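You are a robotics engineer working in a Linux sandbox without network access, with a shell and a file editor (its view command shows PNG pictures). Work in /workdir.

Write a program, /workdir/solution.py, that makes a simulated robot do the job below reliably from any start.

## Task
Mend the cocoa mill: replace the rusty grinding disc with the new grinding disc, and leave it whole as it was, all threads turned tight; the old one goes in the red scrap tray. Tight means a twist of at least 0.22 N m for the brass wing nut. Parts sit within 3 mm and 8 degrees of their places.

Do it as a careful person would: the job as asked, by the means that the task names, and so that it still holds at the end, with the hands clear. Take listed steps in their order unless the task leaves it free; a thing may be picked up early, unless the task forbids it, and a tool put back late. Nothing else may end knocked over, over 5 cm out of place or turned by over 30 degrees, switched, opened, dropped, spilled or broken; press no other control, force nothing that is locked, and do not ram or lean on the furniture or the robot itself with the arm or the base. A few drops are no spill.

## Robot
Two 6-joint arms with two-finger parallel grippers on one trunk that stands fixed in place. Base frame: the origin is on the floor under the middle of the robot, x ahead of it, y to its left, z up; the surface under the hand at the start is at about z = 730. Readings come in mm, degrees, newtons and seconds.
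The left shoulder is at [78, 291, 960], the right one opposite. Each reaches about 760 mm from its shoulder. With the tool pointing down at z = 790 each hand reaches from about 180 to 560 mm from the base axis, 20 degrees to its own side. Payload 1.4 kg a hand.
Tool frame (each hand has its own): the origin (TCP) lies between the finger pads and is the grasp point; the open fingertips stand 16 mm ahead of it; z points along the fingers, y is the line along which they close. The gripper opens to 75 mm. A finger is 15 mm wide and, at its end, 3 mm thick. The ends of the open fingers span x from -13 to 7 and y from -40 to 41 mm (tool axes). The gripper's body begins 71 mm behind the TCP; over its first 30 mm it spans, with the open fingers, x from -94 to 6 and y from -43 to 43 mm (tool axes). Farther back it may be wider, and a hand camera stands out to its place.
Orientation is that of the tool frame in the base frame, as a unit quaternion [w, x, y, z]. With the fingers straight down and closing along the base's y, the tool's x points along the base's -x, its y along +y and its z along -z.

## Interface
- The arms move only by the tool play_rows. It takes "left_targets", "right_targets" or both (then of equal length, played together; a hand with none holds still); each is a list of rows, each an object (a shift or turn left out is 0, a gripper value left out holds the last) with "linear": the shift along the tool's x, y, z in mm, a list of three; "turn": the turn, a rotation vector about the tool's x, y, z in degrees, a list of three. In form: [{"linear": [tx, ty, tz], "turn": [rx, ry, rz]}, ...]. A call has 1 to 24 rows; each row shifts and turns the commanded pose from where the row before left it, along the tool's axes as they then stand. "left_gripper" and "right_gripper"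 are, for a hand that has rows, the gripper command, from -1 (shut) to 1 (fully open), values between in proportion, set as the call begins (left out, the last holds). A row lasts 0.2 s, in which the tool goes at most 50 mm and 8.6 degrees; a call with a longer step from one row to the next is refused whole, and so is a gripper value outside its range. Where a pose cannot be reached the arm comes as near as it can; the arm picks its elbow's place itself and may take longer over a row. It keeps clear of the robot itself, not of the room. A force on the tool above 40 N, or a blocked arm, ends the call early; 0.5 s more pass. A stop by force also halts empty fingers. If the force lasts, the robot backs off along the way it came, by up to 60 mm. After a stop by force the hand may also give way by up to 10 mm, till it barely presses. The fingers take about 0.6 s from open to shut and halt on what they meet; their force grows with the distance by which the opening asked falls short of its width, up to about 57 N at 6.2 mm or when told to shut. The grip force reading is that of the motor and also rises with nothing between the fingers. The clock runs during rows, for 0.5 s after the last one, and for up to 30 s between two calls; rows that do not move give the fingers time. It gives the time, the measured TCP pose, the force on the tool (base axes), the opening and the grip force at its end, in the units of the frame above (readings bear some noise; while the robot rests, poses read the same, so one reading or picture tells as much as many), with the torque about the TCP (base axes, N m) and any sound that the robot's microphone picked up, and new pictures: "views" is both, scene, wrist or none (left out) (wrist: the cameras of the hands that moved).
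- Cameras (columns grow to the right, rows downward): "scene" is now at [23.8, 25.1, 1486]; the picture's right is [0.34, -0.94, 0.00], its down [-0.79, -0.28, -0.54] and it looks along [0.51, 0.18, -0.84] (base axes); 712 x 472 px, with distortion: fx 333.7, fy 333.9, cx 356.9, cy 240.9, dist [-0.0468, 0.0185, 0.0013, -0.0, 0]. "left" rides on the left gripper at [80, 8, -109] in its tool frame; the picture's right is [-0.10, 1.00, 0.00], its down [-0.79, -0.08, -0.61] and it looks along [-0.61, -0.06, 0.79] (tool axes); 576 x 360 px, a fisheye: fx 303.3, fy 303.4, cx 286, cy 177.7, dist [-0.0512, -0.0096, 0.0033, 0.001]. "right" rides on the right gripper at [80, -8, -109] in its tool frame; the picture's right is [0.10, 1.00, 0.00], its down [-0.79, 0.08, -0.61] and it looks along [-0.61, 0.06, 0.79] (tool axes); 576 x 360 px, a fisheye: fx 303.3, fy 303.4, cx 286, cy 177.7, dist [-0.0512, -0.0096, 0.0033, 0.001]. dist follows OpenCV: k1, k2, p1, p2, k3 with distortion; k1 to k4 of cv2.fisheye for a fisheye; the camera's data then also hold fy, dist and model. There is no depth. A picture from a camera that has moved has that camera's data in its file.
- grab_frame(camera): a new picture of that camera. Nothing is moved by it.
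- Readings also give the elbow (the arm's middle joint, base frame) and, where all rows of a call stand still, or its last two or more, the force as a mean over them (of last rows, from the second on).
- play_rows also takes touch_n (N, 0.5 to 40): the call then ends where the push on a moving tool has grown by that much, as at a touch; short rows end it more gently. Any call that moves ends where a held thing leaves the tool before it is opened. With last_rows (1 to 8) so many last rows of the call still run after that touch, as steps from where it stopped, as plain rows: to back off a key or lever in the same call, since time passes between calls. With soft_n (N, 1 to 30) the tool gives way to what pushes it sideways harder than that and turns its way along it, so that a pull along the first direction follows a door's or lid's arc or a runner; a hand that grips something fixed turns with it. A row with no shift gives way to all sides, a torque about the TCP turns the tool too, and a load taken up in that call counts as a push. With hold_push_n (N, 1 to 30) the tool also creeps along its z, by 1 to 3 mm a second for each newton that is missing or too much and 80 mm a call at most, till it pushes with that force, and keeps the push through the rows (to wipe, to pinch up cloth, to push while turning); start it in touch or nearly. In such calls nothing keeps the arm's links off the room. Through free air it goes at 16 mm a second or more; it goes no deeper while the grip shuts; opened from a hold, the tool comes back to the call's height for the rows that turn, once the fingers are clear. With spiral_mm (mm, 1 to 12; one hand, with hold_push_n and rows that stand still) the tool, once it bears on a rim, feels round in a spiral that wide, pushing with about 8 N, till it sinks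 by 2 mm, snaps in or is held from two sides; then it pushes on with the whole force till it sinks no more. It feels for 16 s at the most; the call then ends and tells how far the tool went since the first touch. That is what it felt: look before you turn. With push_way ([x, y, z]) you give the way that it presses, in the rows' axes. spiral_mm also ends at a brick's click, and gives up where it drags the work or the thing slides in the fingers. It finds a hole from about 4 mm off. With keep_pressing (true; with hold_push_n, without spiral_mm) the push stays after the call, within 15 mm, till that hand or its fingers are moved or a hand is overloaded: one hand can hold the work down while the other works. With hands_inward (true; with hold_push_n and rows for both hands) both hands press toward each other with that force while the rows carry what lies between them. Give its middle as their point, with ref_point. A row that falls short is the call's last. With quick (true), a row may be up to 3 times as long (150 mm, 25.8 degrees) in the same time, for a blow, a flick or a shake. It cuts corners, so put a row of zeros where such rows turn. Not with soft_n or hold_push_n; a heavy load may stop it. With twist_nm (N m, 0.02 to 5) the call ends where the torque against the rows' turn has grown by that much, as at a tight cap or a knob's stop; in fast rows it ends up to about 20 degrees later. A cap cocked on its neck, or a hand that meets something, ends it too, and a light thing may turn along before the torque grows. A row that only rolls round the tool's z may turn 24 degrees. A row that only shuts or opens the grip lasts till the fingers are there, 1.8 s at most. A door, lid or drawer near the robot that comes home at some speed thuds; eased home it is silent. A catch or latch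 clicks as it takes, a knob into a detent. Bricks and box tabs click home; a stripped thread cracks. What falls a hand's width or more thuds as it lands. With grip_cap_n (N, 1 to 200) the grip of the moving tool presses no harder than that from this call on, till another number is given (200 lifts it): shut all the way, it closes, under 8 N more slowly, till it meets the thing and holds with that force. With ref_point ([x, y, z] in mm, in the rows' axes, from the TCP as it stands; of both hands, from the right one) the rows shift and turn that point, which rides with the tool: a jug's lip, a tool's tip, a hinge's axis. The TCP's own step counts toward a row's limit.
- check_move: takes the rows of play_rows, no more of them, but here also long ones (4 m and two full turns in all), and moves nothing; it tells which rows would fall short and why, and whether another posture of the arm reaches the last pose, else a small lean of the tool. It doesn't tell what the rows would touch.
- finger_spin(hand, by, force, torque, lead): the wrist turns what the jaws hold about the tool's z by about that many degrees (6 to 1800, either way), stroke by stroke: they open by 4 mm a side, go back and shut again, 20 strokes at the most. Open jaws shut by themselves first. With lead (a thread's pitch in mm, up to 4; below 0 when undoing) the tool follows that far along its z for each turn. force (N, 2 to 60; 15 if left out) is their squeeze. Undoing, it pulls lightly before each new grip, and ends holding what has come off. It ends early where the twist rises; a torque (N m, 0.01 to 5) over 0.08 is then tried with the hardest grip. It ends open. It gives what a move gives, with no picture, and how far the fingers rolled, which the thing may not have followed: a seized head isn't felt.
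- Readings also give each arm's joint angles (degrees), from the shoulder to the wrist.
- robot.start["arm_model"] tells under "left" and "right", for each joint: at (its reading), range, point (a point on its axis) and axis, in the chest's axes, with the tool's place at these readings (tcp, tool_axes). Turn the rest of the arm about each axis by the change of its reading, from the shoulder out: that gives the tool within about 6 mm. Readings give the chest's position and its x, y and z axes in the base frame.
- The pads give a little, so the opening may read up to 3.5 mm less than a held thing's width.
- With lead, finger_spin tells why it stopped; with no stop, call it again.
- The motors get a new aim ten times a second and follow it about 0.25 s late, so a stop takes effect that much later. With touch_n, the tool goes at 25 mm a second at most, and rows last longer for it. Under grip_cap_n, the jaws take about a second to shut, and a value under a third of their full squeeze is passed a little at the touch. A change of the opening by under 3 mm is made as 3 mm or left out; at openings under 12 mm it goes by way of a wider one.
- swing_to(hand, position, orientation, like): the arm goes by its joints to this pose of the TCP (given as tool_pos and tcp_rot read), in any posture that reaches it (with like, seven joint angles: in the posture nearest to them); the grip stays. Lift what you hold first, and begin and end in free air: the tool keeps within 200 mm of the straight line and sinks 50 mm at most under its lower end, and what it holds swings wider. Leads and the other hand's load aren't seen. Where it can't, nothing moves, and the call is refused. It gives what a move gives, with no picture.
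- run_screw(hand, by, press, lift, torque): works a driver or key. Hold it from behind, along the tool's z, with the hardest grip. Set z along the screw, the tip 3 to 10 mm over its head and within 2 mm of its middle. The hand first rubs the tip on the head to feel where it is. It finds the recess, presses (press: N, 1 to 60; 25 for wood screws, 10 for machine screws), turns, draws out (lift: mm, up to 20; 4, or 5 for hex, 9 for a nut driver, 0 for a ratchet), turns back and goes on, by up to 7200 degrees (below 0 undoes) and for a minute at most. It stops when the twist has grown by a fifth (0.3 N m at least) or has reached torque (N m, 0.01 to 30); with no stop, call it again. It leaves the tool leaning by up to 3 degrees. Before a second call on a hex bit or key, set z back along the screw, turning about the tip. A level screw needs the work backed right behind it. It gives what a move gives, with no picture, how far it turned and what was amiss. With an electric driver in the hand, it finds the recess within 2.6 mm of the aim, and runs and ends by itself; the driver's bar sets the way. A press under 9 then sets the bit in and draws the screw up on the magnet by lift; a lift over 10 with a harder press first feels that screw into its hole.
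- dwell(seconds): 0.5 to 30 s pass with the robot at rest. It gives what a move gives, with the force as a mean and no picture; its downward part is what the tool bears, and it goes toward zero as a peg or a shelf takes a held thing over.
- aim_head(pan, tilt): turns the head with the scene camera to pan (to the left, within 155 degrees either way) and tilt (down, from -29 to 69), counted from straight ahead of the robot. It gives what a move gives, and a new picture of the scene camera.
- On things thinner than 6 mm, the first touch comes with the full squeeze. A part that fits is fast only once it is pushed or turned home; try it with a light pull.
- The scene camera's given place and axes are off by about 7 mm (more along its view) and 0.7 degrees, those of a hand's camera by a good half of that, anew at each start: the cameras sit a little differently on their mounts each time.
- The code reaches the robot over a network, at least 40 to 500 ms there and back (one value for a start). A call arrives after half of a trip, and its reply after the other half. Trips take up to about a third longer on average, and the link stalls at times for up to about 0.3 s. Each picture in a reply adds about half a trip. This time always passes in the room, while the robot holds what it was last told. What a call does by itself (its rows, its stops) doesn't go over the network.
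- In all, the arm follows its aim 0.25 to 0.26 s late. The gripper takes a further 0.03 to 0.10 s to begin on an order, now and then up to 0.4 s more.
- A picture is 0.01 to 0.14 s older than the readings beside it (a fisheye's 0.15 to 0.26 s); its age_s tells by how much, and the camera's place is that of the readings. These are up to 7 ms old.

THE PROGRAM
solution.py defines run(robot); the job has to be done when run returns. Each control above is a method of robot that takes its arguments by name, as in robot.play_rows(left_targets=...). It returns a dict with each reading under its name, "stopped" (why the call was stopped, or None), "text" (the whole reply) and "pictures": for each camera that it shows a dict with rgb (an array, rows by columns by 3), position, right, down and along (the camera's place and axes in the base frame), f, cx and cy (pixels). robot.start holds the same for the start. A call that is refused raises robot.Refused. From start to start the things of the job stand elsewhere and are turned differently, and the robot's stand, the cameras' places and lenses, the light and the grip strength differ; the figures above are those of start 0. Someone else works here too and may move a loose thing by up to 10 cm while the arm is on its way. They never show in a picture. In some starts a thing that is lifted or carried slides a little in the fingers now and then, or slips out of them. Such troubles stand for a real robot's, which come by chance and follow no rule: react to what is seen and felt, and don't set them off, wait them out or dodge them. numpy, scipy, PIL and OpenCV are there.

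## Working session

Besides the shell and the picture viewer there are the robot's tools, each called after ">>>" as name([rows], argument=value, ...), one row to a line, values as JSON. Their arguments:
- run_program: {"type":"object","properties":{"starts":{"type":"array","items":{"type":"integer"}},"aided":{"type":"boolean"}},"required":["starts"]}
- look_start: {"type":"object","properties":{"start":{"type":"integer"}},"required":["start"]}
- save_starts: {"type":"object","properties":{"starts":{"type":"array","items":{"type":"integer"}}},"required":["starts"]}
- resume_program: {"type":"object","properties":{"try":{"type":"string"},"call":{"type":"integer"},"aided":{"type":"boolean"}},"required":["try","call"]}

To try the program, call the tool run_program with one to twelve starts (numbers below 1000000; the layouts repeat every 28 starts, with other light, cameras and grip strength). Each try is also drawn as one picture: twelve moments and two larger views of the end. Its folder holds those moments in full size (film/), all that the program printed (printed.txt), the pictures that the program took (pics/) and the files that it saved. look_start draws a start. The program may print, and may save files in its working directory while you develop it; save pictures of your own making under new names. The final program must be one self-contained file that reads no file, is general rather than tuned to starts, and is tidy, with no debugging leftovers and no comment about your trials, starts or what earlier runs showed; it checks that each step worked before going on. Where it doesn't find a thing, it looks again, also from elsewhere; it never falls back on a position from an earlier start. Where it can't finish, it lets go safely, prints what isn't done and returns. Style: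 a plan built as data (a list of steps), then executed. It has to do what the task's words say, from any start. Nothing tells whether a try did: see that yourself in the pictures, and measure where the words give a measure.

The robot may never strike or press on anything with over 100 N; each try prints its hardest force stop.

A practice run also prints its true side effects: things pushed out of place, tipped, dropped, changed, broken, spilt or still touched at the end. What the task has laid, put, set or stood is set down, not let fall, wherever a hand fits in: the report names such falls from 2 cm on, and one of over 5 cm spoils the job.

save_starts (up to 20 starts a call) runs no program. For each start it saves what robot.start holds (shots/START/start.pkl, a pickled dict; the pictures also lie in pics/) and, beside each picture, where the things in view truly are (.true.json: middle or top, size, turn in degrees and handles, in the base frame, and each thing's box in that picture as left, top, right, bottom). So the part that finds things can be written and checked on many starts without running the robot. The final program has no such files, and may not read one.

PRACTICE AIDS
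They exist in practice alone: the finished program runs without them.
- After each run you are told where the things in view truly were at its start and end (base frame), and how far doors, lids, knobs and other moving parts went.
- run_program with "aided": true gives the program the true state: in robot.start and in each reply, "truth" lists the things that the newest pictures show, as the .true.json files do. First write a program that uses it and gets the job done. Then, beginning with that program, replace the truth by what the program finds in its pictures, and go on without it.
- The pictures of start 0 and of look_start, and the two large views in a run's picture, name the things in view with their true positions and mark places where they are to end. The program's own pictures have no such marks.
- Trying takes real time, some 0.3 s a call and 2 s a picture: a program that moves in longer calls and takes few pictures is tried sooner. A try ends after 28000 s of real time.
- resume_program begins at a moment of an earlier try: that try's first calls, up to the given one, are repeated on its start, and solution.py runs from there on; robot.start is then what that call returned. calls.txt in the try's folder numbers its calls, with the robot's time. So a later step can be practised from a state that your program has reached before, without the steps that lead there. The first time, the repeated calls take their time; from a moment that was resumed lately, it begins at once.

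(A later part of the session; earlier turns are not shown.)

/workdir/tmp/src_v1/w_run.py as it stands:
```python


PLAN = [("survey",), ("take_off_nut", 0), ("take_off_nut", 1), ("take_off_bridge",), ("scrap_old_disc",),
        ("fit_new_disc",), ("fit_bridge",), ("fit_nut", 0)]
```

```bash
cd /workdir && cat src/i_job.py src/w_run.py
```

```text
TWIST = 0.32    # N m beyond the wrist's own friction to which the nuts are turned; the task asks for 0.22


class Hands:
    """Ways of handling the things on the bench."""

    def __init__(self, bench):
        self.bench = bench

    def look(self, arm, thing=None):
        if not self.bench.look(arm, thing):
            if thing:
                thing.lost = True
            raise Trouble(f"the {thing.name if thing else 'mill'} is not to be seen where it was")

    def foot(self, arm):
        """Where the foot of what the hand holds is, in the mill's frame."""
        return (inv(self.bench.mill.pose) @ arm.pose @ arm.holds.in_hand)[:3, 3]

    def settle(self, arm, goal, thing=None, within=1.0, rounds=4, least=0):
        """Look and trim till the hand is at the pose that goal() gives."""
        for done in range(rounds + 1):
            self.look(arm, thing)
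            if arm.holds and not arm.hold_seen:
                raise Trouble(f"the {arm.holds.name} is not in the hand as it should be")
            T = goal()
            points = apply(arm.holds.in_hand, arm.holds.holes) if arm.holds else PINCH + [(0, 20, 0), (0, -20, 0)]
            miss = np.linalg.norm((apply(T, points) - apply(arm.pose, points)) * (1, 1, 0.4), axis=1).max()
            print('   settle', self.bench.robot.n, '%.1f' % miss, arm.pinch - apply(T, PINCH), rotvec(arm.pose[:3, :3] @ T[:3, :3].T)) if VERBOSE else 0  #dev
            if miss > 15:
                raise Trouble("the hand is far from where it should be")
            if (miss < within and done >= least) or done == rounds:
                return
            arm.trim(T)

    def approach(self, arm, thing, yaw, lean):
        """Bring the open fingers round a thing."""
        def at(height):
            return over(thing.grip_pose(yaw, lean), height)

        arm.grip(thing.width + 22, 2)
        planned = at(0)
        for _ in range(4):
            self.bench.travel(arm, at(45))
            self.look(arm, thing)
            change = inv(planned) @ at(0)
            if np.linalg.norm(change[:3, 3]) > 25 or np.linalg.norm(rotvec(change[:3, :3])) > 20:
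                raise Trouble(f"the {thing.name} has been moved")
            if np.linalg.norm((arm.pinch - apply(at(45), PINCH))[:2]) < 15:
                break
        arm.move(at(40), at(14), pace=10)
        self.settle(arm, lambda: at(14), thing, within=4, rounds=1)
        height = 4 * thing.flat
        arm.move(at(height), pace=4, rest=2)
        self.settle(arm, lambda: at(height), thing, within=1.5, rounds=3)
        if thing.flat:
            arm.trim(at(height), 13)
            self.look(arm, thing)
            print('  flat', self.bench.robot.n, arm.pinch - apply(at(0), PINCH), 'tips', apply(arm.pose, FINGERTIP)[:, 2].min() - TABLE_Z, 'nut', apply(thing.pose, thing.points)[:, 2].min() - TABLE_Z)  #dev

    def close_on(self, arm, thing):
        arm.grip(0)
        if abs(arm.width - thing.width) > 4:
            thing.lost = True
            raise Trouble(f"the fingers have missed the {thing.name}")
        arm.holds, thing.in_hand, thing.askew = thing, inv(arm.pose) @ thing.pose, False

    def let_go(self, arm):
        thing = arm.holds
        T = arm.pose @ thing.in_hand
        thing.pose = pose(thing.pose[:3, 3], (0, 0, heading(T))) if thing.mounted else T
        arm.holds, thing.in_hand, arm.load = None, None, 0.0
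        arm.grip(thing.width + 22)

    def release(self, arm):
        """Let the support take over the weight, open and draw back."""
        arm.load = 0.0
        arm.move(raised(arm.pose, -1), free=False)
        self.let_go(arm)
        arm.move(raised(arm.goal, 45), pace=10)

    def lift(self, arm, height):
        """Raise what the hand holds straight up."""
        thing, start = arm.holds, arm.pose
        arm.goal, arm.load, thing.mounted = start, thing.weight, False
        arm.move(raised(start, height), pace=5, rest=2, free=False)
        if arm.miss[2] < -20:
            raise Trouble(f"the {thing.name} does not come away")
        self.bench.look(arm)

    def take(self, thing, places):
        """Pick a thing up in such a way that it can be brought to one of the places; return the arm."""
        bench = self.bench
        bench.chart()
        route = bench.route(thing, places)
        detour = bench.free_places if thing.askew else bench.shared_places
        way = route or bench.route(thing, detour, any_grasp=True) or bench.route(thing, bench.any_places, any_grasp=True)
        if way is None:
            raise Trouble(f"there is no way to take the {thing.name}")
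        arm, yaw, lean = way
        print(' take', self.bench.robot.n, thing.name, arm.side, 'swivel %.0f lean %.0f' % (arm.swivel(thing.grip_pose(yaw, lean)), lean), thing.pose[:3, 3], 'askew %.0f' % slant(thing.pose[:3, 2]) if thing.askew else '')  #dev
        self.approach(arm, thing, yaw, lean)
        self.close_on(arm, thing)
        self.lift(arm, 45 if thing.mounted else 25)
        if route is None:
            self.lower(arm, self.carry(arm, detour, 35))
            raise Trouble(f"the {thing.name} had to be set down for a better grasp")
        return arm

    def carry(self, arm, places, height):
        """Bring what the hand holds to a height over the first of the places that will do; return that."""
        thing = arm.holds
        place = self.bench.place_for(arm, thing, inv(thing.in_hand), places)
        if place is None:
            raise Trouble(f"there is no place for the {thing.name}")
        self.bench.travel(arm, raised(place, height) @ inv(thing.in_hand))
        return place

    def press_down(self, arm, farthest, step=4.0, lag=4.5):
        """Go down in steps till the hand stays behind, as it does when something bears it."""
        before = arm.miss[2]
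        for _ in range(int(farthest / step)):
            arm.move(raised(arm.goal, -step), pace=3, free=False)
            if arm.miss[2] - before > lag:
                return
        raise Trouble(f"nothing bears the {arm.holds.name}")

    def lower(self, arm, place):
        """Set what the hand holds down on a place, feeling for it, and let go."""
        thing = arm.holds
        self.bench.look(arm)
        arm.move(raised(place, 25) @ inv(thing.in_hand), raised(place, 10) @ inv(thing.in_hand), pace=6, free=False)
        self.press_down(arm, 52)
        print(' lowered', thing.name, (arm.pose @ thing.in_hand)[:3, 3] - place[:3, 3], arm.miss, 'tilt %.0f lean %.0f' % (slant(place[:3, 2]), slant(-arm.pose[:3, 2])))  #dev
        if arm.hold_seen and (arm.pose @ thing.in_hand)[2, 3] > place[2, 3] + 11:
            self.bench.bare[np.linalg.norm(GRID - place[:2, 3], axis=-1) < 40] = False
            raise Trouble(f"something lies where the {thing.name} was to go")
        self.release(arm)
        thing.pose, thing.slack = level(thing.pose, apply(place, thing.points)[:, 2].min()), 4.0
        if slant(place[:3, 2]) > 10 or not arm.hold_seen:
            thing.lost = True
            self.bench.hunt(thing)
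        else:
            self.look(arm, thing)

    def set_aside(self, arm):
        self.lower(arm, self.carry(arm, self.bench.any_places, 35))

    def offer(self, arm, seat, entry):
        """Line what the hand holds up with its seat, and bring it down over the height at which it enters."""
        thing = arm.holds

        def at(height):
            return raised(seat, TABLE_Z + height - seat[2, 3]) @ inv(thing.in_hand)

        if self.foot(arm)[2] > entry + 30:
            self.look(arm)
            height = max(entry + 15, STUD_TOP - 10)
            arm.move(raised(at(height), arm.pose[2, 3] - at(height)[2, 3]), at(height), pace=6)
        self.look(arm)
        arm.move(at(entry + 12), at(entry + 5), pace=4, rest=2)
        self.settle(arm, lambda: at(entry + 5), within=0.9, rounds=5, least=1)
        arm.trim(at(entry + 5), 13)
        self.look(arm)
        self.report(arm, 'offered', False)  #dev

    def leave(self, arm, seat):
        """Let go of a part that is on its seat, and see that it stays there."""
        thing = arm.holds
        thing.pose, thing.mounted = seat, True
        self.release(arm)
        self.look(arm, thing)

    def report(self, arm, tag, look=True):  #dev
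        if look: self.bench.look(arm)  #dev
        P = inv(self.bench.mill.pose) @ arm.pose @ arm.holds.in_hand  #dev
        print(' ', self.bench.robot.n, tag, P[:3, 3], 'tilt', rotvec(P[:3, :3] @ rot((0, 0, -heading(P))))[:2], 'yaw %.1f' % heading(P), 'F', arm.force, 'Tz %.2f' % arm.torque[2])  #dev

    # Wing nuts

    def stroke_for(self, nut):
        """The arm and the lean with which a nut on its stud is best turned."""
        centre = apply(nut.pose, UP * nut.pinch)

        def merit(arm, lean):
            poses = [hand_at(centre + UP * 8, arm.bearing(centre) + swivel, lean) for swivel in (-90, 0, 90)]
            distance = np.linalg.norm(centre[:2] - arm.chain.base[:2])
            return min(10, *map(arm.room, poses)) - abs(lean - 10) / 10 - distance / 100

        return max(itertools.product(self.bench.arms, (5, 10, 15, 20)), key=lambda option: merit(*option))

    @staticmethod
    def wing_grasp(arm, nut, lean, swivel):
        """The tool's pose across the wing tips with the swivel nearest to the given one."""
        return nut.grip_pose(arm.bearing(nut.pose[:3, 3]) + swivel, lean)

    @staticmethod
    def sweep(arm, centre, angle, rise=0.0, **options):
        """Turn the hand about the upright through centre."""
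        start, n = arm.goal, int(abs(angle) / 30) + 1
        arm.move(*[raised(turned(start, centre, angle * t), rise * t) for t in np.arange(1, n + 1) / n], **options)

    def seize(self, nut):
        """Take a nut on its stud by the wing tips; return the arm and its lean."""
        arm, lean = self.stroke_for(nut)
        for other in self.bench.arms:
            if other is not arm:
                self.bench.rest(other)
        self.approach(arm, nut, heading(self.wing_grasp(arm, nut, lean, 0)), lean)
        self.close_on(arm, nut)
        return arm, lean

    def regrip(self, arm, nut, lean, swivel):
        """Let go of a nut on its stud, turn back and take it again."""
        self.let_go(arm)
        arm.goal = arm.pose
        swivel = arm.swivel(self.wing_grasp(arm, nut, lean, np.sign(swivel) * 10))
        self.sweep(arm, nut.pose[:3, 3], swivel - arm.swivel(arm.goal), 2, turn_pace=15, quick=True, rest=2)
        self.settle(arm, lambda: self.wing_grasp(arm, nut, lean, swivel), nut, within=2, rounds=2)
        self.close_on(arm, nut)
        arm.goal = self.wing_grasp(arm, nut, lean, swivel)

    def on_thread(self, arm):
        """Try by a light pull whether the thread holds the nut in the hand."""
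        arm.goal = arm.pose
        before = arm.pinch[2]  #dev
        arm.move(raised(arm.goal, 18), pace=10, rest=2, free=False)
        rise = arm.pinch[2] - before  #dev
        self.bench.look(arm)
        print('  pull', self.bench.robot.n, 'foot %.1f rise %.1f' % (self.foot(arm)[2], rise))  #dev
        if self.foot(arm)[2] > STUD_TOP + 5:
            return False
        arm.move(raised(arm.goal, -18), pace=10, free=False)
        return True

    def unscrew(self, nut):
        """Turn a nut off its stud and set it aside."""
        self.bench.chart()
        arm, lean = self.seize(nut)
        for _ in range(24):
            self.sweep(arm, nut.pose[:3, 3], max(0, 90 - arm.swivel(arm.goal)), 0.6, free=False)
            if nut.pose[2, 3] - TABLE_Z > STUD_TOP - 3.5 and not self.on_thread(arm):
                self.lift(arm, 20)
                return self.set_aside(arm)
            self.regrip(arm, nut, lean, -90)
        raise Trouble(f"the {nut.name} does not come off")

    @staticmethod
    def twist(arm):
        """The torque on a nut: the reading less the wrist's own friction, which shows while the nut runs free."""
        return arm.torque[2] - np.median([0.12, *arm.idle_twists])

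    def tightening_stroke(self, arm, nut):
        """Turn a nut as far as the wrist goes, in small steps where it resists; say if it is tight."""
        wary_until = arm.swivel(arm.pose) - 2
        while arm.swivel(arm.goal) > -88:
            if self.twist(arm) > 0.08 or arm.swivel(arm.pose) > wary_until:
                self.sweep(arm, nut.pose[:3, 3], -1.5, free=False)
            else:
                angle = min(45, arm.swivel(arm.goal) + 90)
                try:
                    self.sweep(arm, nut.pose[:3, 3], -angle, turn_pace=3.5, free=False, twist_nm=0.15)
                    arm.idle_twists.append(arm.torque[2])
                except Trouble as stop:
                    print('  stop', self.bench.robot.n, '%.2f' % arm.torque[2], str(stop)[:70])  #dev
                    if "torque" not in str(stop):
                        raise
                    wary_until = arm.swivel(arm.pose) - 4
            if nut.width - arm.width > 4:
                raise Trouble(f"the fingers have slipped on the {nut.name}")
            first = self.twist(arm)
            print('  twist %.2f at %.1f' % (first, arm.swivel(arm.pose))) if first > 0.15 else 0  #dev
            if first > TWIST:
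                arm.grip(0, 2)
                if first + self.twist(arm) > 2 * TWIST:
                    print(f"The {nut.name} bears a twist of {(first + self.twist(arm)) / 2:.2f} N m.")
                    return True
        return False

    def screw_on(self, nut):
        arm, lean = self.seize(nut)
        for _ in range(24):
            if self.tightening_stroke(arm, nut):
                self.release(arm)
                return self.look(arm, nut)
            self.regrip(arm, nut, lean, 90)
        raise Trouble(f"the {nut.name} does not get tight")

    def clear(self, arm):
        """After a mishap: set down what the hand still holds, open it and draw back."""
        thing = arm.holds
        if thing:
            arm.grip(0, 3)
            if abs(arm.width - thing.width) > 4:
                self.let_go(arm)
                thing.lost = True
            elif thing.mounted:
                self.release(arm)
            else:
                self.lift(arm, 15)
                self.set_aside(arm)
        if arm.width < 45:
            arm.grip(60)
        self.bench.rest(arm)


class Job:
    """The steps of mending the mill. Each takes up from whatever state a mishap has left."""

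    def __init__(self, robot):
        self.bench = Bench(robot)
        self.hands = Hands(self.bench)

    def survey(self):
        bench = self.bench
        seats = {bench.old: (0, STONE_TOP), bench.bridge: (0, POST_TOP),
                 bench.nuts[0]: (STUD_Y, BAR_TOP), bench.nuts[1]: (-STUD_Y, BAR_TOP)}
        if bench.mill.pose is None:
            bench.mill.shell = sum((placed(part.solids, pose((0, *seat))) for part, seat in seats.items()), MILL)
            bench.find(bench.mill)
        for part, seat in seats.items():
            part.pose, part.mounted = bench.at(*seat), True
        bench.chart()
        bench.find(bench.tray)
        bench.find(bench.new)

    def take_off_nut(self, number):
        if self.bench.nuts[number].mounted:
            self.hands.unscrew(self.bench.nuts[number])

    def take_off_bridge(self):
        if self.bench.bridge.mounted:
            self.hands.set_aside(self.hands.take(self.bench.bridge, self.bench.free_places))

    def scrap_old_disc(self):
        bench, hands = self.bench, self.hands

        def in_tray(arm, thing, grasp):
            point = bench.tray.pose[:3, 3] + UP * TRAY_FLOOR
            return [[bench.facing(arm, grasp, point, swivel)] for swivel in (0, -30, 30, -60, 60)]

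        if not bench.scrapped():
            arm = hands.take(bench.old, in_tray)
            hands.carry(arm, in_tray, 60)
            hands.look(arm, bench.tray)
            hands.carry(arm, in_tray, 45)
            hands.look(arm, bench.tray)
            hands.lower(arm, hands.carry(arm, in_tray, 40))
        if not bench.scrapped():
            raise Trouble("the rusty disc is not in the tray")

    def fit_new_disc(self):
        """The square hole cannot be seen from above, so the disc is turned on the spindle's tip till it drops."""
        bench, hands, disc = self.bench, self.hands, self.bench.new
        centre = bench.at(0, STONE_TOP)[:3, 3]

        def on_spindle(arm, thing, grasp):
            return [[bench.facing(arm, grasp, centre, swivel) for swivel in (50, 0, -52)]]

        if bench.seated(disc, STONE_TOP):
            return
        arm = hands.take(disc, on_spindle)
        seat = hands.carry(arm, on_spindle, STUD_TOP + 18 - STONE_TOP)
        for _ in range(7):
            hands.offer(arm, seat, SPINDLE_TOP)
            arm.load = 0.0
            while (hands.foot(arm)[2] > SPINDLE_TOP - 5 and np.linalg.norm(hands.foot(arm)[:2]) < 2.2
                   and arm.swivel(arm.goal) > -50):
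                hands.sweep(arm, centre, -4, turn_pace=1.5, free=False)
            hands.report(arm, 'turned')  #dev
            if hands.foot(arm)[2] <= SPINDLE_TOP - 5:
                arm.goal = arm.pose
                hands.press_down(arm, 36, 6, 8)
                hands.look(arm)
                hands.report(arm, 'home', False)  #dev
                if hands.foot(arm)[2] < STONE_TOP + 3:
                    return hands.leave(arm, seat)
            swivel = arm.swivel(arm.pose)
            arm.goal, arm.load = arm.pose, disc.weight
            arm.move(raised(arm.goal, SPINDLE_TOP + 14 - hands.foot(arm)[2]), pace=5, free=False)
            seat = bench.facing(arm, inv(disc.in_hand), centre, min(swivel + 6, 50) if swivel > -45 else 50)
            hands.sweep(arm, centre, wrap(heading(seat @ inv(disc.in_hand)) - heading(arm.goal)), free=False)
        raise Trouble("the new disc does not go onto the spindle")

    def fit_bridge(self):
        bench, hands, bridge = self.bench, self.hands, self.bench.bridge

        def on_posts(arm, thing, grasp):
            return [[bench.at(0, POST_TOP, yaw)] for yaw in (0, 180)]

        if bench.seated(bridge, POST_TOP):
            return
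        arm = hands.take(bridge, on_posts)
        seat = hands.carry(arm, on_posts, STUD_TOP + 25 - POST_TOP)
        for _ in range(6):
            hands.offer(arm, seat, STUD_TOP)
            if hands.foot(arm)[2] < STUD_TOP - 2.5:
                hands.press_down(arm, 56, 7, 10)
                hands.look(arm)
                hands.report(arm, 'home', False)  #dev
                if hands.foot(arm)[2] < POST_TOP + 2.5:
                    return hands.leave(arm, seat)
            arm.goal = arm.pose
            arm.move(raised(arm.goal, STUD_TOP + 14 - hands.foot(arm)[2]), pace=5, free=False)
        raise Trouble("the bridge does not go onto the studs")

    def start_nut(self, nut, y):
        bench, hands = self.bench, self.hands
        tip = bench.at(y, STUD_TOP)[:3, 3]

        def on_stud(arm, thing, grasp):
            return [[bench.facing(arm, grasp, tip, swivel) for swivel in (90, 0, -90)]]

        arm = hands.take(nut, on_stud)
        seat = hands.carry(arm, on_stud, 32)
        for _ in range(6):
            hands.offer(arm, seat, STUD_TOP)
            if np.linalg.norm(hands.foot(arm)[:2] - (0, y)) < 2.2:
                hands.sweep(arm, tip, -180, turn_pace=5, free=False)
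                if hands.on_thread(arm):
                    return hands.leave(arm, raised(seat, -1))
            arm.goal = arm.pose
            arm.move(raised(arm.goal, 14), pace=5, free=False)
            hands.sweep(arm, tip, 90 - arm.swivel(arm.goal), free=False)
        raise Trouble(f"the {nut.name} does not catch the thread")

    def fit_nut(self, number):
        nut = self.bench.nuts[number]
        if not nut.mounted:
            self.start_nut(nut, (STUD_Y, -STUD_Y)[number])
        self.hands.screw_on(nut)
        if not self.bench.seated(nut, BAR_TOP):
            self.hands.unscrew(nut)
            raise Trouble(f"the {nut.name} got tight above the bridge")

    def stand_clear(self):
        self.bench.review()
        if not self.bench.scrapped():
            self.scrap_old_disc()
            self.bench.head_view()

    def recover(self):
        """Empty the hands, and see anew where the loose things are."""
        for arm in self.bench.arms:
            self.hands.clear(arm)
        if self.bench.mill.pose is not None:
            self.bench.review()


PLAN = [
    ("find the mill, the scrap tray and the new disc", Job.survey),
    ("take off the first wing nut", Job.take_off_nut, 0),
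    ("take off the second wing nut", Job.take_off_nut, 1),
    ("take off the bridge", Job.take_off_bridge),
    ("put the rusty disc in the scrap tray", Job.scrap_old_disc),
    ("put the new disc on the spindle", Job.fit_new_disc),
    ("put the bridge back", Job.fit_bridge),
    ("screw on the first wing nut", Job.fit_nut, 0),
    ("screw on the second wing nut", Job.fit_nut, 1),
    ("check that the first wing nut is still tight", Job.fit_nut, 0),
    ("draw back and look the work over", Job.stand_clear),
]
ATTEMPTS = 10


def succeeds(robot, words, action, *arguments):
    try:
        action(*arguments)
        return True
    except (Trouble, robot.Refused) as trouble:
        print(f"Could not {words}: {trouble}")
        print('   at call', robot.n); _tb.print_exc(limit=-4, file=_sys.stdout) if VERBOSE else 0  #dev
        return False


def run(robot):
    if SNAP: job, first = restore(robot, SNAP)  #dev
    else: first = 0  #dev
    job = Job(robot)
    for number, (words, step, *arguments) in enumerate(PLAN):
        if number < first: continue  #dev
        snapshot(job, number)  #dev
        if number >= LAST: return  #dev
        for _ in range(ATTEMPTS):
            if succeeds(robot, words, step, job, *arguments):
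                break
            if STOP: return snapshot(job, number)  #dev
            any(succeeds(robot, "get ready again", job.recover) for _ in range(3))
        else:
            print("Not done:", "; ".join(later[0] for later in PLAN[number:]))
            return
    print("The mill is mended.")
```

```bash
cd /workdir && cat src/h_bench.py
```

```text
def level(T, z):
    """The pose set upright at a height."""
    return pose((*T[:2, 3], z), (0, 0, heading(T)))


def hand_points(opening):
    """Points on the outside of the fingers, the gripper's body and the camera, in the tool's frame."""
    body = box((-94, 7), (-47, 47), (-105, -60), "finger")
    camera = box((45, 100), (-25, 25), (-130, -92), "finger")
    return np.vstack([solid.edges[::2, :3] for solid in [*fingers(opening), body, camera]])


class Thing:
    """A thing of the job, and where it is believed to be."""

    def __init__(self, name, solids, period, pinch=0.0, width=0.0, weight=0.0, holes=(0,)):
        self.name, self.solids = name, solids
        self.shell = solids     # the solids by whose edges it is recognised
        self.period = period    # the turn after which it looks the same; 0 for a round thing
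        self.pinch, self.width, self.weight = pinch, width, weight
        self.points = np.vstack([solid.edges[::2, :3] for solid in solids])
        self.holes = np.array([(0, y, 0) for y in holes])
        self.middle = self.points.mean(0)
        self.size = np.linalg.norm(self.points - self.middle, axis=1).mean()
        self.pose, self.in_hand, self.mounted = None, None, False
        self.lost = False       # it is no longer at its pose
        self.askew = False      # it lies as it fell
        self.slack = 12.0       # by how many millimetres the pose may be off

    def yaws(self, step=15):
        return range(0, self.period or 1, step)

    def attitudes(self):
        """The ways in which it may lie after a fall."""
        tilts = (itertools.product((0, -20, 20), (0, 45, 90, 125, 180)) if self.period
                 else itertools.product([0], (0, 12, 25, 40, 60)))
        return [rot((0, 0, yaw)) @ rot((pitch, 0, 0)) @ rot((0, roll, 0))
                for pitch, roll in tilts for yaw in range(0, 360, 12)]

    def fit_askew(self, view, T, scale, among):
        """The best fit near a pose, free to tilt."""
        centred = placed(self.solids, pose(-self.middle))
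        fit = view.fit(centred, T @ pose(self.middle), 2.5 * scale, scale * np.array([4, 4, 3 * bool(self.period)]), among)
        fit.pose = fit.pose @ pose(-self.middle)
        return fit

    def resting(self, T, z=TABLE_Z):
        """The pose raised or lowered till the thing touches a height."""
        return raised(T, z - apply(T, self.points)[:, 2].min())

    @property
    def flat(self):
        """Whether it is a tipped nut, whose wings only fingertips that touch the ground can take."""
        return self.askew and self.solids is NUT and slant(self.pose[:3, 2]) > 60

    def grip_pose(self, yaw, lean):
        """The tool's pose for holding it, with the yaw nearest to the given one."""
        centre = apply(self.pose, UP * self.pinch)
        if self.period:
            yaw += wrap(heading(self.pose) - yaw, 180)
        T = hand_at(centre + UP * max(0, lean - 17) / 12, yaw, lean)
        if not self.askew:
            return T
        across, axis = T[:3, 1], self.pose[:3, 2]
        if not self.flat:
            line = self.pose[:3, 1] * (self.pose[:3, 1] @ across) if self.period else across - axis * (axis @ across)
            T = pose(centre, bend(across, line)) @ pose(-centre) @ T
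        tip = min(apply(T, FINGERTIP), key=lambda corner: corner[2])
        ground = max(TABLE_Z, apply(self.pose, self.points)[:, 2].min()) + 2.5
        return pose((*centre[:2], ground) - tip) @ T if self.flat else raised(T, max(0, ground - tip[2]))

    def footing(self, grasp, clearance):
        """Its pose on the table, as nearly upright as a hand with this grasp and clearance can set it."""
        hand = hand_points(self.width + 22)
        hand = apply(grasp, hand[hand[:, 2] < -20])
        poses = [self.resting(pose(turn=share * rotvec(bend(-grasp[:3, 2], UP)))) for share in np.linspace(0, 1, 40)]
        return next((T for T in poses if apply(T, hand)[:, 2].min() > TABLE_Z + clearance), poses[-1])


class Bench:
    """The table with the things on it, as the cameras show it."""

    def __init__(self, robot):
        self.robot = robot
        self.arms = [Arm(robot, "left"), Arm(robot, "right")]
        self.mill = Thing("mill", MILL, 360)
        self.tray = Thing("scrap tray", TRAY, 90)
        self.tray.shell = TRAY_SHELL
        self.old = Thing("rusty disc", disc_of("rust"), 0, 18, 30, 4.0)
        self.new = Thing("new disc", disc_of("steel"), 0, 18, 30, 4.0)
        self.bridge = Thing("bridge", BRIDGE, 180, 39, 23, 3.5, (STUD_Y, -STUD_Y))
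        self.nuts = [Thing(name + " wing nut", NUT, 180, 17, 42, 0.3) for name in ("first", "second")]
        self.things = [self.mill, self.tray, self.old, self.new, self.bridge, *self.nuts]
        self.bare = np.zeros(GRID.shape[:2], bool)

    def at(self, y, z, yaw=0.0):
        """A pose in the mill's frame."""
        return self.mill.pose @ pose((0, y, z), (0, 0, yaw))

    def standing(self, *but):
        return [t for t in self.things if t.pose is not None and t.in_hand is None and not t.lost and t not in but]

    @staticmethod
    def seated(part, height):
        return part.mounted and part.pose[2, 3] < TABLE_Z + height + 2.7

    def scrapped(self):
        return not self.old.askew and self.in_tray(self.old.pose, 22)

    def in_tray(self, T, within):
        return np.abs((inv(self.tray.pose) @ T)[:2, 3]).max() < within

    def rest(self, arm):
        """Take an arm out of the way."""
        side = np.sign(arm.chain.base[1])
        home = hand_at((260, side * 400, 950), side * 20)
        if np.linalg.norm(arm.pinch - apply(home, PINCH)) > 30:
            if self.mill.pose is None:
                arm.move(home)
            else:
                self.travel(arm, home)
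            arm.swing(home)

    # Seeing

    def head_view(self, pan=0.0, tilt=56.0):
        for arm in self.arms:
            if not arm.holds:
                self.rest(arm)
        self.robot.aim_head(pan=pan, tilt=tilt)
        picture = self.robot.grab_frame(camera="scene")["pictures"]["scene"]
        view = View(picture, Lens(picture), inv(camera_pose(picture)), doubt(np.eye(4), (5, 5, 7), 0.7))
        if self.mill.pose is not None:
            self.anchor(view)
        return view

    def chart(self):
        """See where the table is bare."""
        tint, shown = self.head_view().top()
        bare = np.linalg.norm(ndimage.uniform_filter(tint, (3, 3, 1)) - TINT["table"][1:], axis=-1) < 0.13
        self.bare = ndimage.binary_closing(bare & shown)

    def anchor(self, view, *but):
        """Correct a view by the mill, if it shows it."""
        mill = self.mill
        parts = [thing for thing in self.standing(*but) if thing.mounted]
        solids = sum((placed(part.solids, inv(mill.pose) @ part.pose) for part in parts), MILL)
        among = self.standing(mill, *parts)
        fit = view.fit(solids, mill.pose, among=among)
        if fit.score < 0.52 and fit.length > 60:
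            start = view.candidates(solids, [mill.pose], 60, count=1)[0][1]
            moved = copy.copy(view)
            moved.world = view.world @ start @ inv(mill.pose)
            fit = max(fit, moved.fit(solids, mill.pose, among=among), key=lambda f: f.score)
        view.say = '%.2f/%.0f' % (fit.score, fit.length)  #dev
        if fit.score < 0.45 or fit.length < 45:
            return False
        view.accept(fit)
        view.world = fit.pose @ inv(mill.pose)
        return True

    def spot(self, view, thing, near, radius):
        """The best fit of a thing within radius of a point, if there is a good one."""
        solids = thing.shell
        poses = [pose((*near[:2], TABLE_Z), (0, 0, yaw)) for yaw in thing.yaws()]
        fits = [(alike, view.fit(solids, T, (4, 4, 0), (0, 0, 8 * bool(thing.period)), self.standing(thing)))
                for alike, T in view.candidates(solids, poses, radius, self.standing(thing))]
        alike, fit = max(fits, key=lambda item: item[0] + item[1].score)
        print('  spot', thing.name, '%.2f %.2f' % (alike, fit.score), (inv(view.world) @ fit.pose)[:3, 3])  #dev
        return fit if alike > 0.55 and fit.score > 0.45 else None

    def find(self, thing):
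        """Find a thing that stands anywhere on the table."""
        for pan, tilt in ((0, 56), (-25, 50), (25, 50), (0, 66)):
            view = self.head_view(pan, tilt)
            fit = self.spot(view, thing, (420, 0), 600)
            if fit:
                thing.pose, thing.slack, thing.lost = level(inv(view.world) @ fit.pose, TABLE_Z), 5.0, False
                return
        raise Trouble(f"the {thing.name} is not to be seen")

    def hand_view(self, arm):
        picture = self.robot.grab_frame(camera=arm.side)["pictures"][arm.side]
        ways = arm.unsure() * doubt(arm.mount @ pose((-20, 0, -60)), 4, 1.5)
        return View(picture, arm.lens, arm.mount @ inv(arm.pose), ways, [(fingers(arm.width), arm.mount)])

    def review(self):
        """Find again the things that are no longer where they were."""
        view = self.head_view()
        for thing in self.standing(self.mill):
            if not thing.mounted and not thing.askew:
                fit = view.fit(thing.shell, thing.pose, (2, 2, 0), (0, 0, 3 * bool(thing.period)), self.standing(thing))
                print('  review', thing.name, '%.2f' % fit.score)  #dev
                thing.lost = fit.score < 0.45
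        if self.tray.lost:
            self.find(self.tray)
        for thing in self.things:
            if thing.lost:
                self.hunt(thing)

    def traces(self, view, thing):
        return Traces(view, thing, self.standing(), self.bare, self.heights(0))

    def hunt(self, thing):
        """Find a part however it lies: close by, where the head's camera shows traces of it, then from the sides."""
        near = thing.pose[:3, 3]
        for radius, swivel in ((0, 0), (200, 0), (200, 75), (200, -75), (600, 0)):
            points = [near] if swivel or not radius else []
            if radius:
                traces = self.traces(self.head_view(), thing)
                points = [traces.points[pixel] for pixel in traces.blobs(near, radius, 2)] + points
            for point in points:
                T = self.inspect(thing, point, swivel, thing.pose)
                if T is not None and np.linalg.norm((T[:3, 3] - point)[:2]) > 45:
                    closer = self.inspect(thing, T[:3, 3], 0, T)
                    T = T if closer is None else closer
                if T is not None:
                    return self.found(thing, T)
        raise Trouble(f"the {thing.name} is not to be seen")

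    def inspect(self, thing, point, swivel, guess):
        """The pose of a lost part, if a hand above a point sees it."""
        view = self.hover(on_table(point[:2]), swivel)
        if view is None:
            return None
        traces = self.traces(view, thing)
        fit = traces.explain(traces.blobs(point, 150, 2), [guess])
        self.robot.note('hunt', thing=thing.name, state=freeze(self), world=view.world, ways=view.ways, hand=view.hand[0][1], point=point, table=traces.table)  #dev
        print('  hunt', self.robot.n, thing.name, point, *['| %.2f %.2f %.0f %.2f %s tilt %.0f' % (*r[:4], r[4][:3, 3], slant(r[4][:3, 2])) for r in traces.table[:1]], bool(fit))  #dev
        return inv(view.world) @ fit.pose if fit else None

    def hover(self, point, swivel):
        """A view of a point on the table from a hand above it, if one gets there."""
        arm, other = sorted(self.arms, key=lambda each: np.linalg.norm((point - each.chain.base)[:2]))
        self.rest(other)
        top, ahead = self.heights(10), unit((point - arm.chain.base) * (1, 1, 0))
        for back, lean in ((0, 0), (20, 10), (50, 20), (90, 30), (-50, -10)):
            T = hand_at(point + 150 * UP - back * ahead, arm.bearing(point) + swivel, lean)
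            if self.depth(top, apply(T, hand_points(FULL_OPENING))) < -20 and arm.room(T) > 2 and arm.reaches([T]):
                self.travel(arm, T)
                view = self.hand_view(arm)
                if self.anchor(view):
                    arm.seen_at(inv(view.world) @ arm.mount)
                return view
        return None

    def found(self, thing, T):
        """Take T for the pose of a lost part: it is still on its seat, stands on the table, or lies askew."""
        upright = slant(T[:3, 2]) < 6
        thing.lost, thing.slack = False, 4.0
        thing.mounted = thing.mounted and upright and np.linalg.norm((T - thing.pose)[:3, 3] * (1, 1, 0.4)) < 4
        thing.askew = not (thing.mounted or upright and T[2, 3] < TABLE_Z + 6 and not self.in_tray(T, 60))
        if thing.mounted:
            thing.pose = pose((*thing.pose[:2, 3], T[2, 3]), (0, 0, heading(T)))
        else:
            thing.pose = T if thing.askew else level(T, TABLE_Z)

    def look(self, arm, thing=None):
        """Correct the hand's pose, and those of what it holds and of a thing; say if the thing or the mill was seen."""
        view = self.hand_view(arm)
        before = arm.pinch; say = ''  #dev
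        if arm.holds:
            arm.hold_seen = self.check_hold(arm, view)
            say += ' held %.2f' % self.held_score  #dev
        anchored = self.anchor(view, thing)
        seen = self.sight(view, thing) if thing else anchored
        say += ' %s %.2f' % (thing.name, self.sight_score) if thing else ''  #dev
        if anchored or seen:
            arm.seen_at(inv(view.world) @ arm.mount)
        if arm.holds:
            arm.holds.pose = arm.pose @ arm.holds.in_hand
        self.robot.note('look', side=arm.side, world=view.world, X=arm.mount, width=arm.width, poses={t.name: t.pose for t in self.things}, held=arm.holds and arm.holds.name, say=view.say + say, jump=arm.pinch - before)  #dev
        return seen

    def sight(self, view, thing):
        """Correct a thing's pose by a view, and the view by the thing."""
        if thing.askew:
            fit = thing.fit_askew(view, thing.pose, 1, self.standing(thing))
            self.sight_score = fit.score  #dev
            if fit.score > 0.4:
                thing.pose = view.accept(fit)
            return fit.score > 0.4
        turn = (0, 0, 10 * bool(thing.period))
        shift = (0.3, 0.3, 1.5) if thing.mounted else (thing.slack, thing.slack, 0)
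        fit = view.fit(thing.shell, thing.pose, shift, turn, self.standing(thing))
        if fit.score < 0.45:
            if thing.mounted:
                fits = [view.fit(thing.shell, thing.pose @ pose(turn=(0, 0, yaw)), (0.3, 0.3, 3), turn,
                                 self.standing(thing)) for yaw in thing.yaws(45)]
            else:
                fits = [self.spot(view, thing, thing.pose[:3, 3], 130) or fit]
            fit = max(fit, *fits, key=lambda f: f.score)
        self.sight_score = fit.score  #dev
        if fit.score < 0.4:
            return False
        if thing.mounted:
            T = inv(view.world) @ fit.pose
            thing.pose = pose((*thing.pose[:2, 3], T[2, 3]), (0, 0, heading(T) if thing.period else 0))
        else:
            thing.pose, thing.slack = level(view.accept(fit), thing.pose[2, 3]), 3.0
            view.world = fit.pose @ inv(thing.pose)
        return True

    def check_hold(self, arm, view):
        """See how a thing sits between the fingers; say if that could be made out."""
        thing, among, fits = arm.holds, view.scene(self.standing()), []
        pinch = arm.mount @ pose(PINCH)
        for scale, swing in ((1, 0), (3, 0), (3, -35), (3, 35), (3, -70), (3, 70)):
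            guess = pinch @ pose(turn=(0, swing, 0)) @ pose(-PINCH) @ thing.in_hand
            fit = search(view.photo, thing.solids, guess, scale * doubt(pinch, (1.5, 0.7, 1.5), (1.5, 3, 2)), among)
            fits.append((fit.score - 0.03 * (scale > 1) - 0.05 * bool(swing), fit.pose))
            if fits[-1][0] > 0.48:
                break
        score, T = max(fits, key=lambda item: item[0])
        self.held_score = score  #dev
        if score > 0.4:
            thing.in_hand = inv(arm.mount) @ T
        view.hand.append((thing.solids, arm.mount @ thing.in_hand))
        return score > 0.4

    # Finding room

    @staticmethod
    def footprint(points):
        hull = cv2.convexHull(np.column_stack(cells(points)[::-1]).astype(np.int32))
        return cv2.fillConvexPoly(np.zeros(GRID.shape[:2], np.uint8), hull, 1) > 0

    def heights(self, margin, *but):
        """The top view of what a hand has to pass over, widened by a margin."""
        covers = []
        for thing in self.things:
            for solid in thing.solids if thing.pose is not None and not thing.lost else []:
                corners = apply(thing.pose, solid.corners)
                covers.append((self.footprint(corners), corners[:, 2].max() if thing in self.standing(*but) else 0))
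        known = ndimage.binary_dilation(np.any([cover for cover, _ in covers], 0), iterations=5)
        backdrop = ~np.logical_or.accumulate(self.bare[::-1])[::-1] & (GRID[..., 0] > self.mill.pose[0, 3] + 150)
        table = ndimage.binary_erosion(self.footprint(GRID[self.bare]), iterations=4)
        clutter = ndimage.binary_opening(~self.bare & ~known & (table | backdrop), np.ones((3, 3)))
        top = TABLE_Z + clutter * np.clip(2.5 * CELL * np.cumsum(backdrop & self.bare.any(0), 0), 22, 270)
        for cover, height in covers:
            top[cover] = np.maximum(top[cover], height)
        top[GRID[..., 0] < 170] = 850
        size = 2 * round(margin / CELL) + 1
        return cv2.dilate(top, cv2.getStructuringElement(cv2.MORPH_ELLIPSE, (size, size)))

    @staticmethod
    def depth(top, points):
        """By how much the points have to rise to be over the heights."""
        return (top[cells(points)] - points[:, 2]).max()

    def travel(self, arm, T):
        """Go to a pose over whatever lies between, no higher than needed."""
        points = hand_points(arm.width)
        if arm.holds:
            points = np.vstack([points, apply(arm.holds.in_hand, arm.holds.points)])
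        top, start = self.heights(18), arm.goal
        a, b = apply(start, PINCH), apply(T, PINCH)
        tilt_a, tilt_b = (rot((0, 0, -heading(P))) @ P[:3, :3] for P in (start, T))
        swivels = arm.swivel(start), arm.swivel(T)
        n = int(max(np.linalg.norm(b - a) / 12, abs(swivels[1] - swivels[0]) / 6)) + 2
        path = []
        for t in np.linspace(0, 1, n):
            point = a + (b - a) * t
            R = (rot((0, 0, arm.bearing(point) + np.interp(t, (0, 1), swivels)))
                 @ rot(rotvec(tilt_b @ tilt_a.T) * t) @ tilt_a)
            path.append(pose(point - R @ PINCH, R))
        need = ndimage.maximum_filter1d([P[2, 3] + self.depth(top, apply(P, points)) + 25 for P in path], 3)
        need = np.minimum(np.maximum.accumulate(need), np.maximum.accumulate(need[::-1])[::-1])
        arm.move(*[raised(P, max(0, z - P[2, 3])) for P, z in zip(path, need)], T, rest=2)

    def allows(self, arm, thing, poses, top):
        """Whether the arm can have the thing at these poses of the tool, and come down on it from above."""
        points = hand_points(thing.width + 20)
        if any(self.depth(top, apply(T, points)) > -1 for T in poses):
            return False
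        above = raised(poses[0], max(45, TABLE_Z + 115 + thing.pinch - poses[0][2, 3]))
        return all(arm.room(T) > 2 for T in (above, *poses)) and arm.reaches([above, *poses])

    def grasps(self, thing):
        """The arms, yaws and leans with which a thing can be taken, the handiest first."""
        centre, options = apply(thing.pose, UP * thing.pinch), []
        leans = (10, 17, 24, 32, 40, 0, -12) + (-20, -28, -34) * thing.askew
        for arm in self.arms:
            bearing, distance = arm.bearing(centre), np.linalg.norm(centre[:2] - arm.chain.base[:2])
            yaws = heading(thing.pose) + np.array([0, 180]) if thing.period else bearing + np.arange(-90, 91, 30)
            for yaw, lean in itertools.product(yaws, leans):
                awkward = max(0, slant(-thing.grip_pose(yaw, lean)[:3, 2] @ thing.pose[:3, :3]) - 58)
                cost = abs(lean - 10) + abs(wrap(yaw - bearing)) / 6 + distance / 12 + 3 * awkward
                options.append((cost, arm, yaw, lean))
        top = self.heights(4, thing)
        for _, arm, yaw, lean in sorted(options, key=lambda option: option[0]):
            if self.allows(arm, thing, [thing.grip_pose(yaw, lean)], top):
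                yield arm, yaw, lean

    @staticmethod
    def facing(arm, grasp, point, swivel):
        """The upright pose at a point for which the hand has this swivel."""
        return pose(point, (0, 0, arm.bearing(point) + swivel - heading(grasp)))

    def free_places(self, arm, thing, grasp, clearance=8):
        """Poses on the bare table near the mill, the roomiest first."""
        room = ndimage.distance_transform_edt(self.bare & (self.heights(0) <= TABLE_Z)) * CELL
        footing, options = thing.footing(grasp, clearance), []
        wanted = 42 + slant(footing[:3, 2]) / 2
        for xy in GRID[::5, ::5][room[::5, ::5] > 30]:
            distance = np.linalg.norm(xy - self.mill.pose[:2, 3])
            reach = np.linalg.norm(xy - arm.chain.base[:2])
            for swivel in range(-100, 101, 20) if distance < 280 and reach < 600 else ():
                place = self.facing(arm, footing @ grasp, (*xy, 0), swivel) @ footing
                gap = room[cells(apply(place, thing.points[::3]))].min()
                if gap > 18:
                    cost = distance + 4 * max(0, wanted - gap) + abs(swivel) / 4 + abs(reach - 380) / 3
                    options.append((cost, place))
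        return [[place] for _, place in sorted(options, key=lambda option: option[0])]

    def any_places(self, arm, thing, grasp):
        """Free places, and after them those on which the thing is left more and more tilted."""
        for clearance in (8, 26, 55):
            yield from self.free_places(arm, thing, grasp, clearance)

    def place_for(self, arm, thing, grasp, places):
        """The first of the places to which the thing can be brought; each is a list of the poses that it goes through."""
        top = self.heights(4, thing)
        for poses in places(arm, thing, grasp):
            if self.allows(arm, thing, [T @ grasp for T in poses], top):
                return poses[0]
        return None

    def route(self, thing, places, any_grasp=False):
        """An arm, yaw and lean with which a thing can be brought to one of the places, if there are any."""
        for arm, yaw, lean in self.grasps(thing):
            grasp = inv(thing.pose) @ thing.grip_pose(yaw, lean)
            handy = slant(-grasp[:3, 2]) < 42 and grasp[2, 0] < 0.26
            if (handy or any_grasp) and self.place_for(arm, thing, grasp, places) is not None:
                return arm, yaw, lean
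        return None

    def shared_places(self, arm, thing, grasp):
        """Free places, those first that both arms reach with ease."""
        def reach(poses):
            return max(440, *(np.linalg.norm(poses[0][:2, 3] - each.chain.base[:2]) for each in self.arms))

        return sorted(self.free_places(arm, thing, grasp), key=reach)
```

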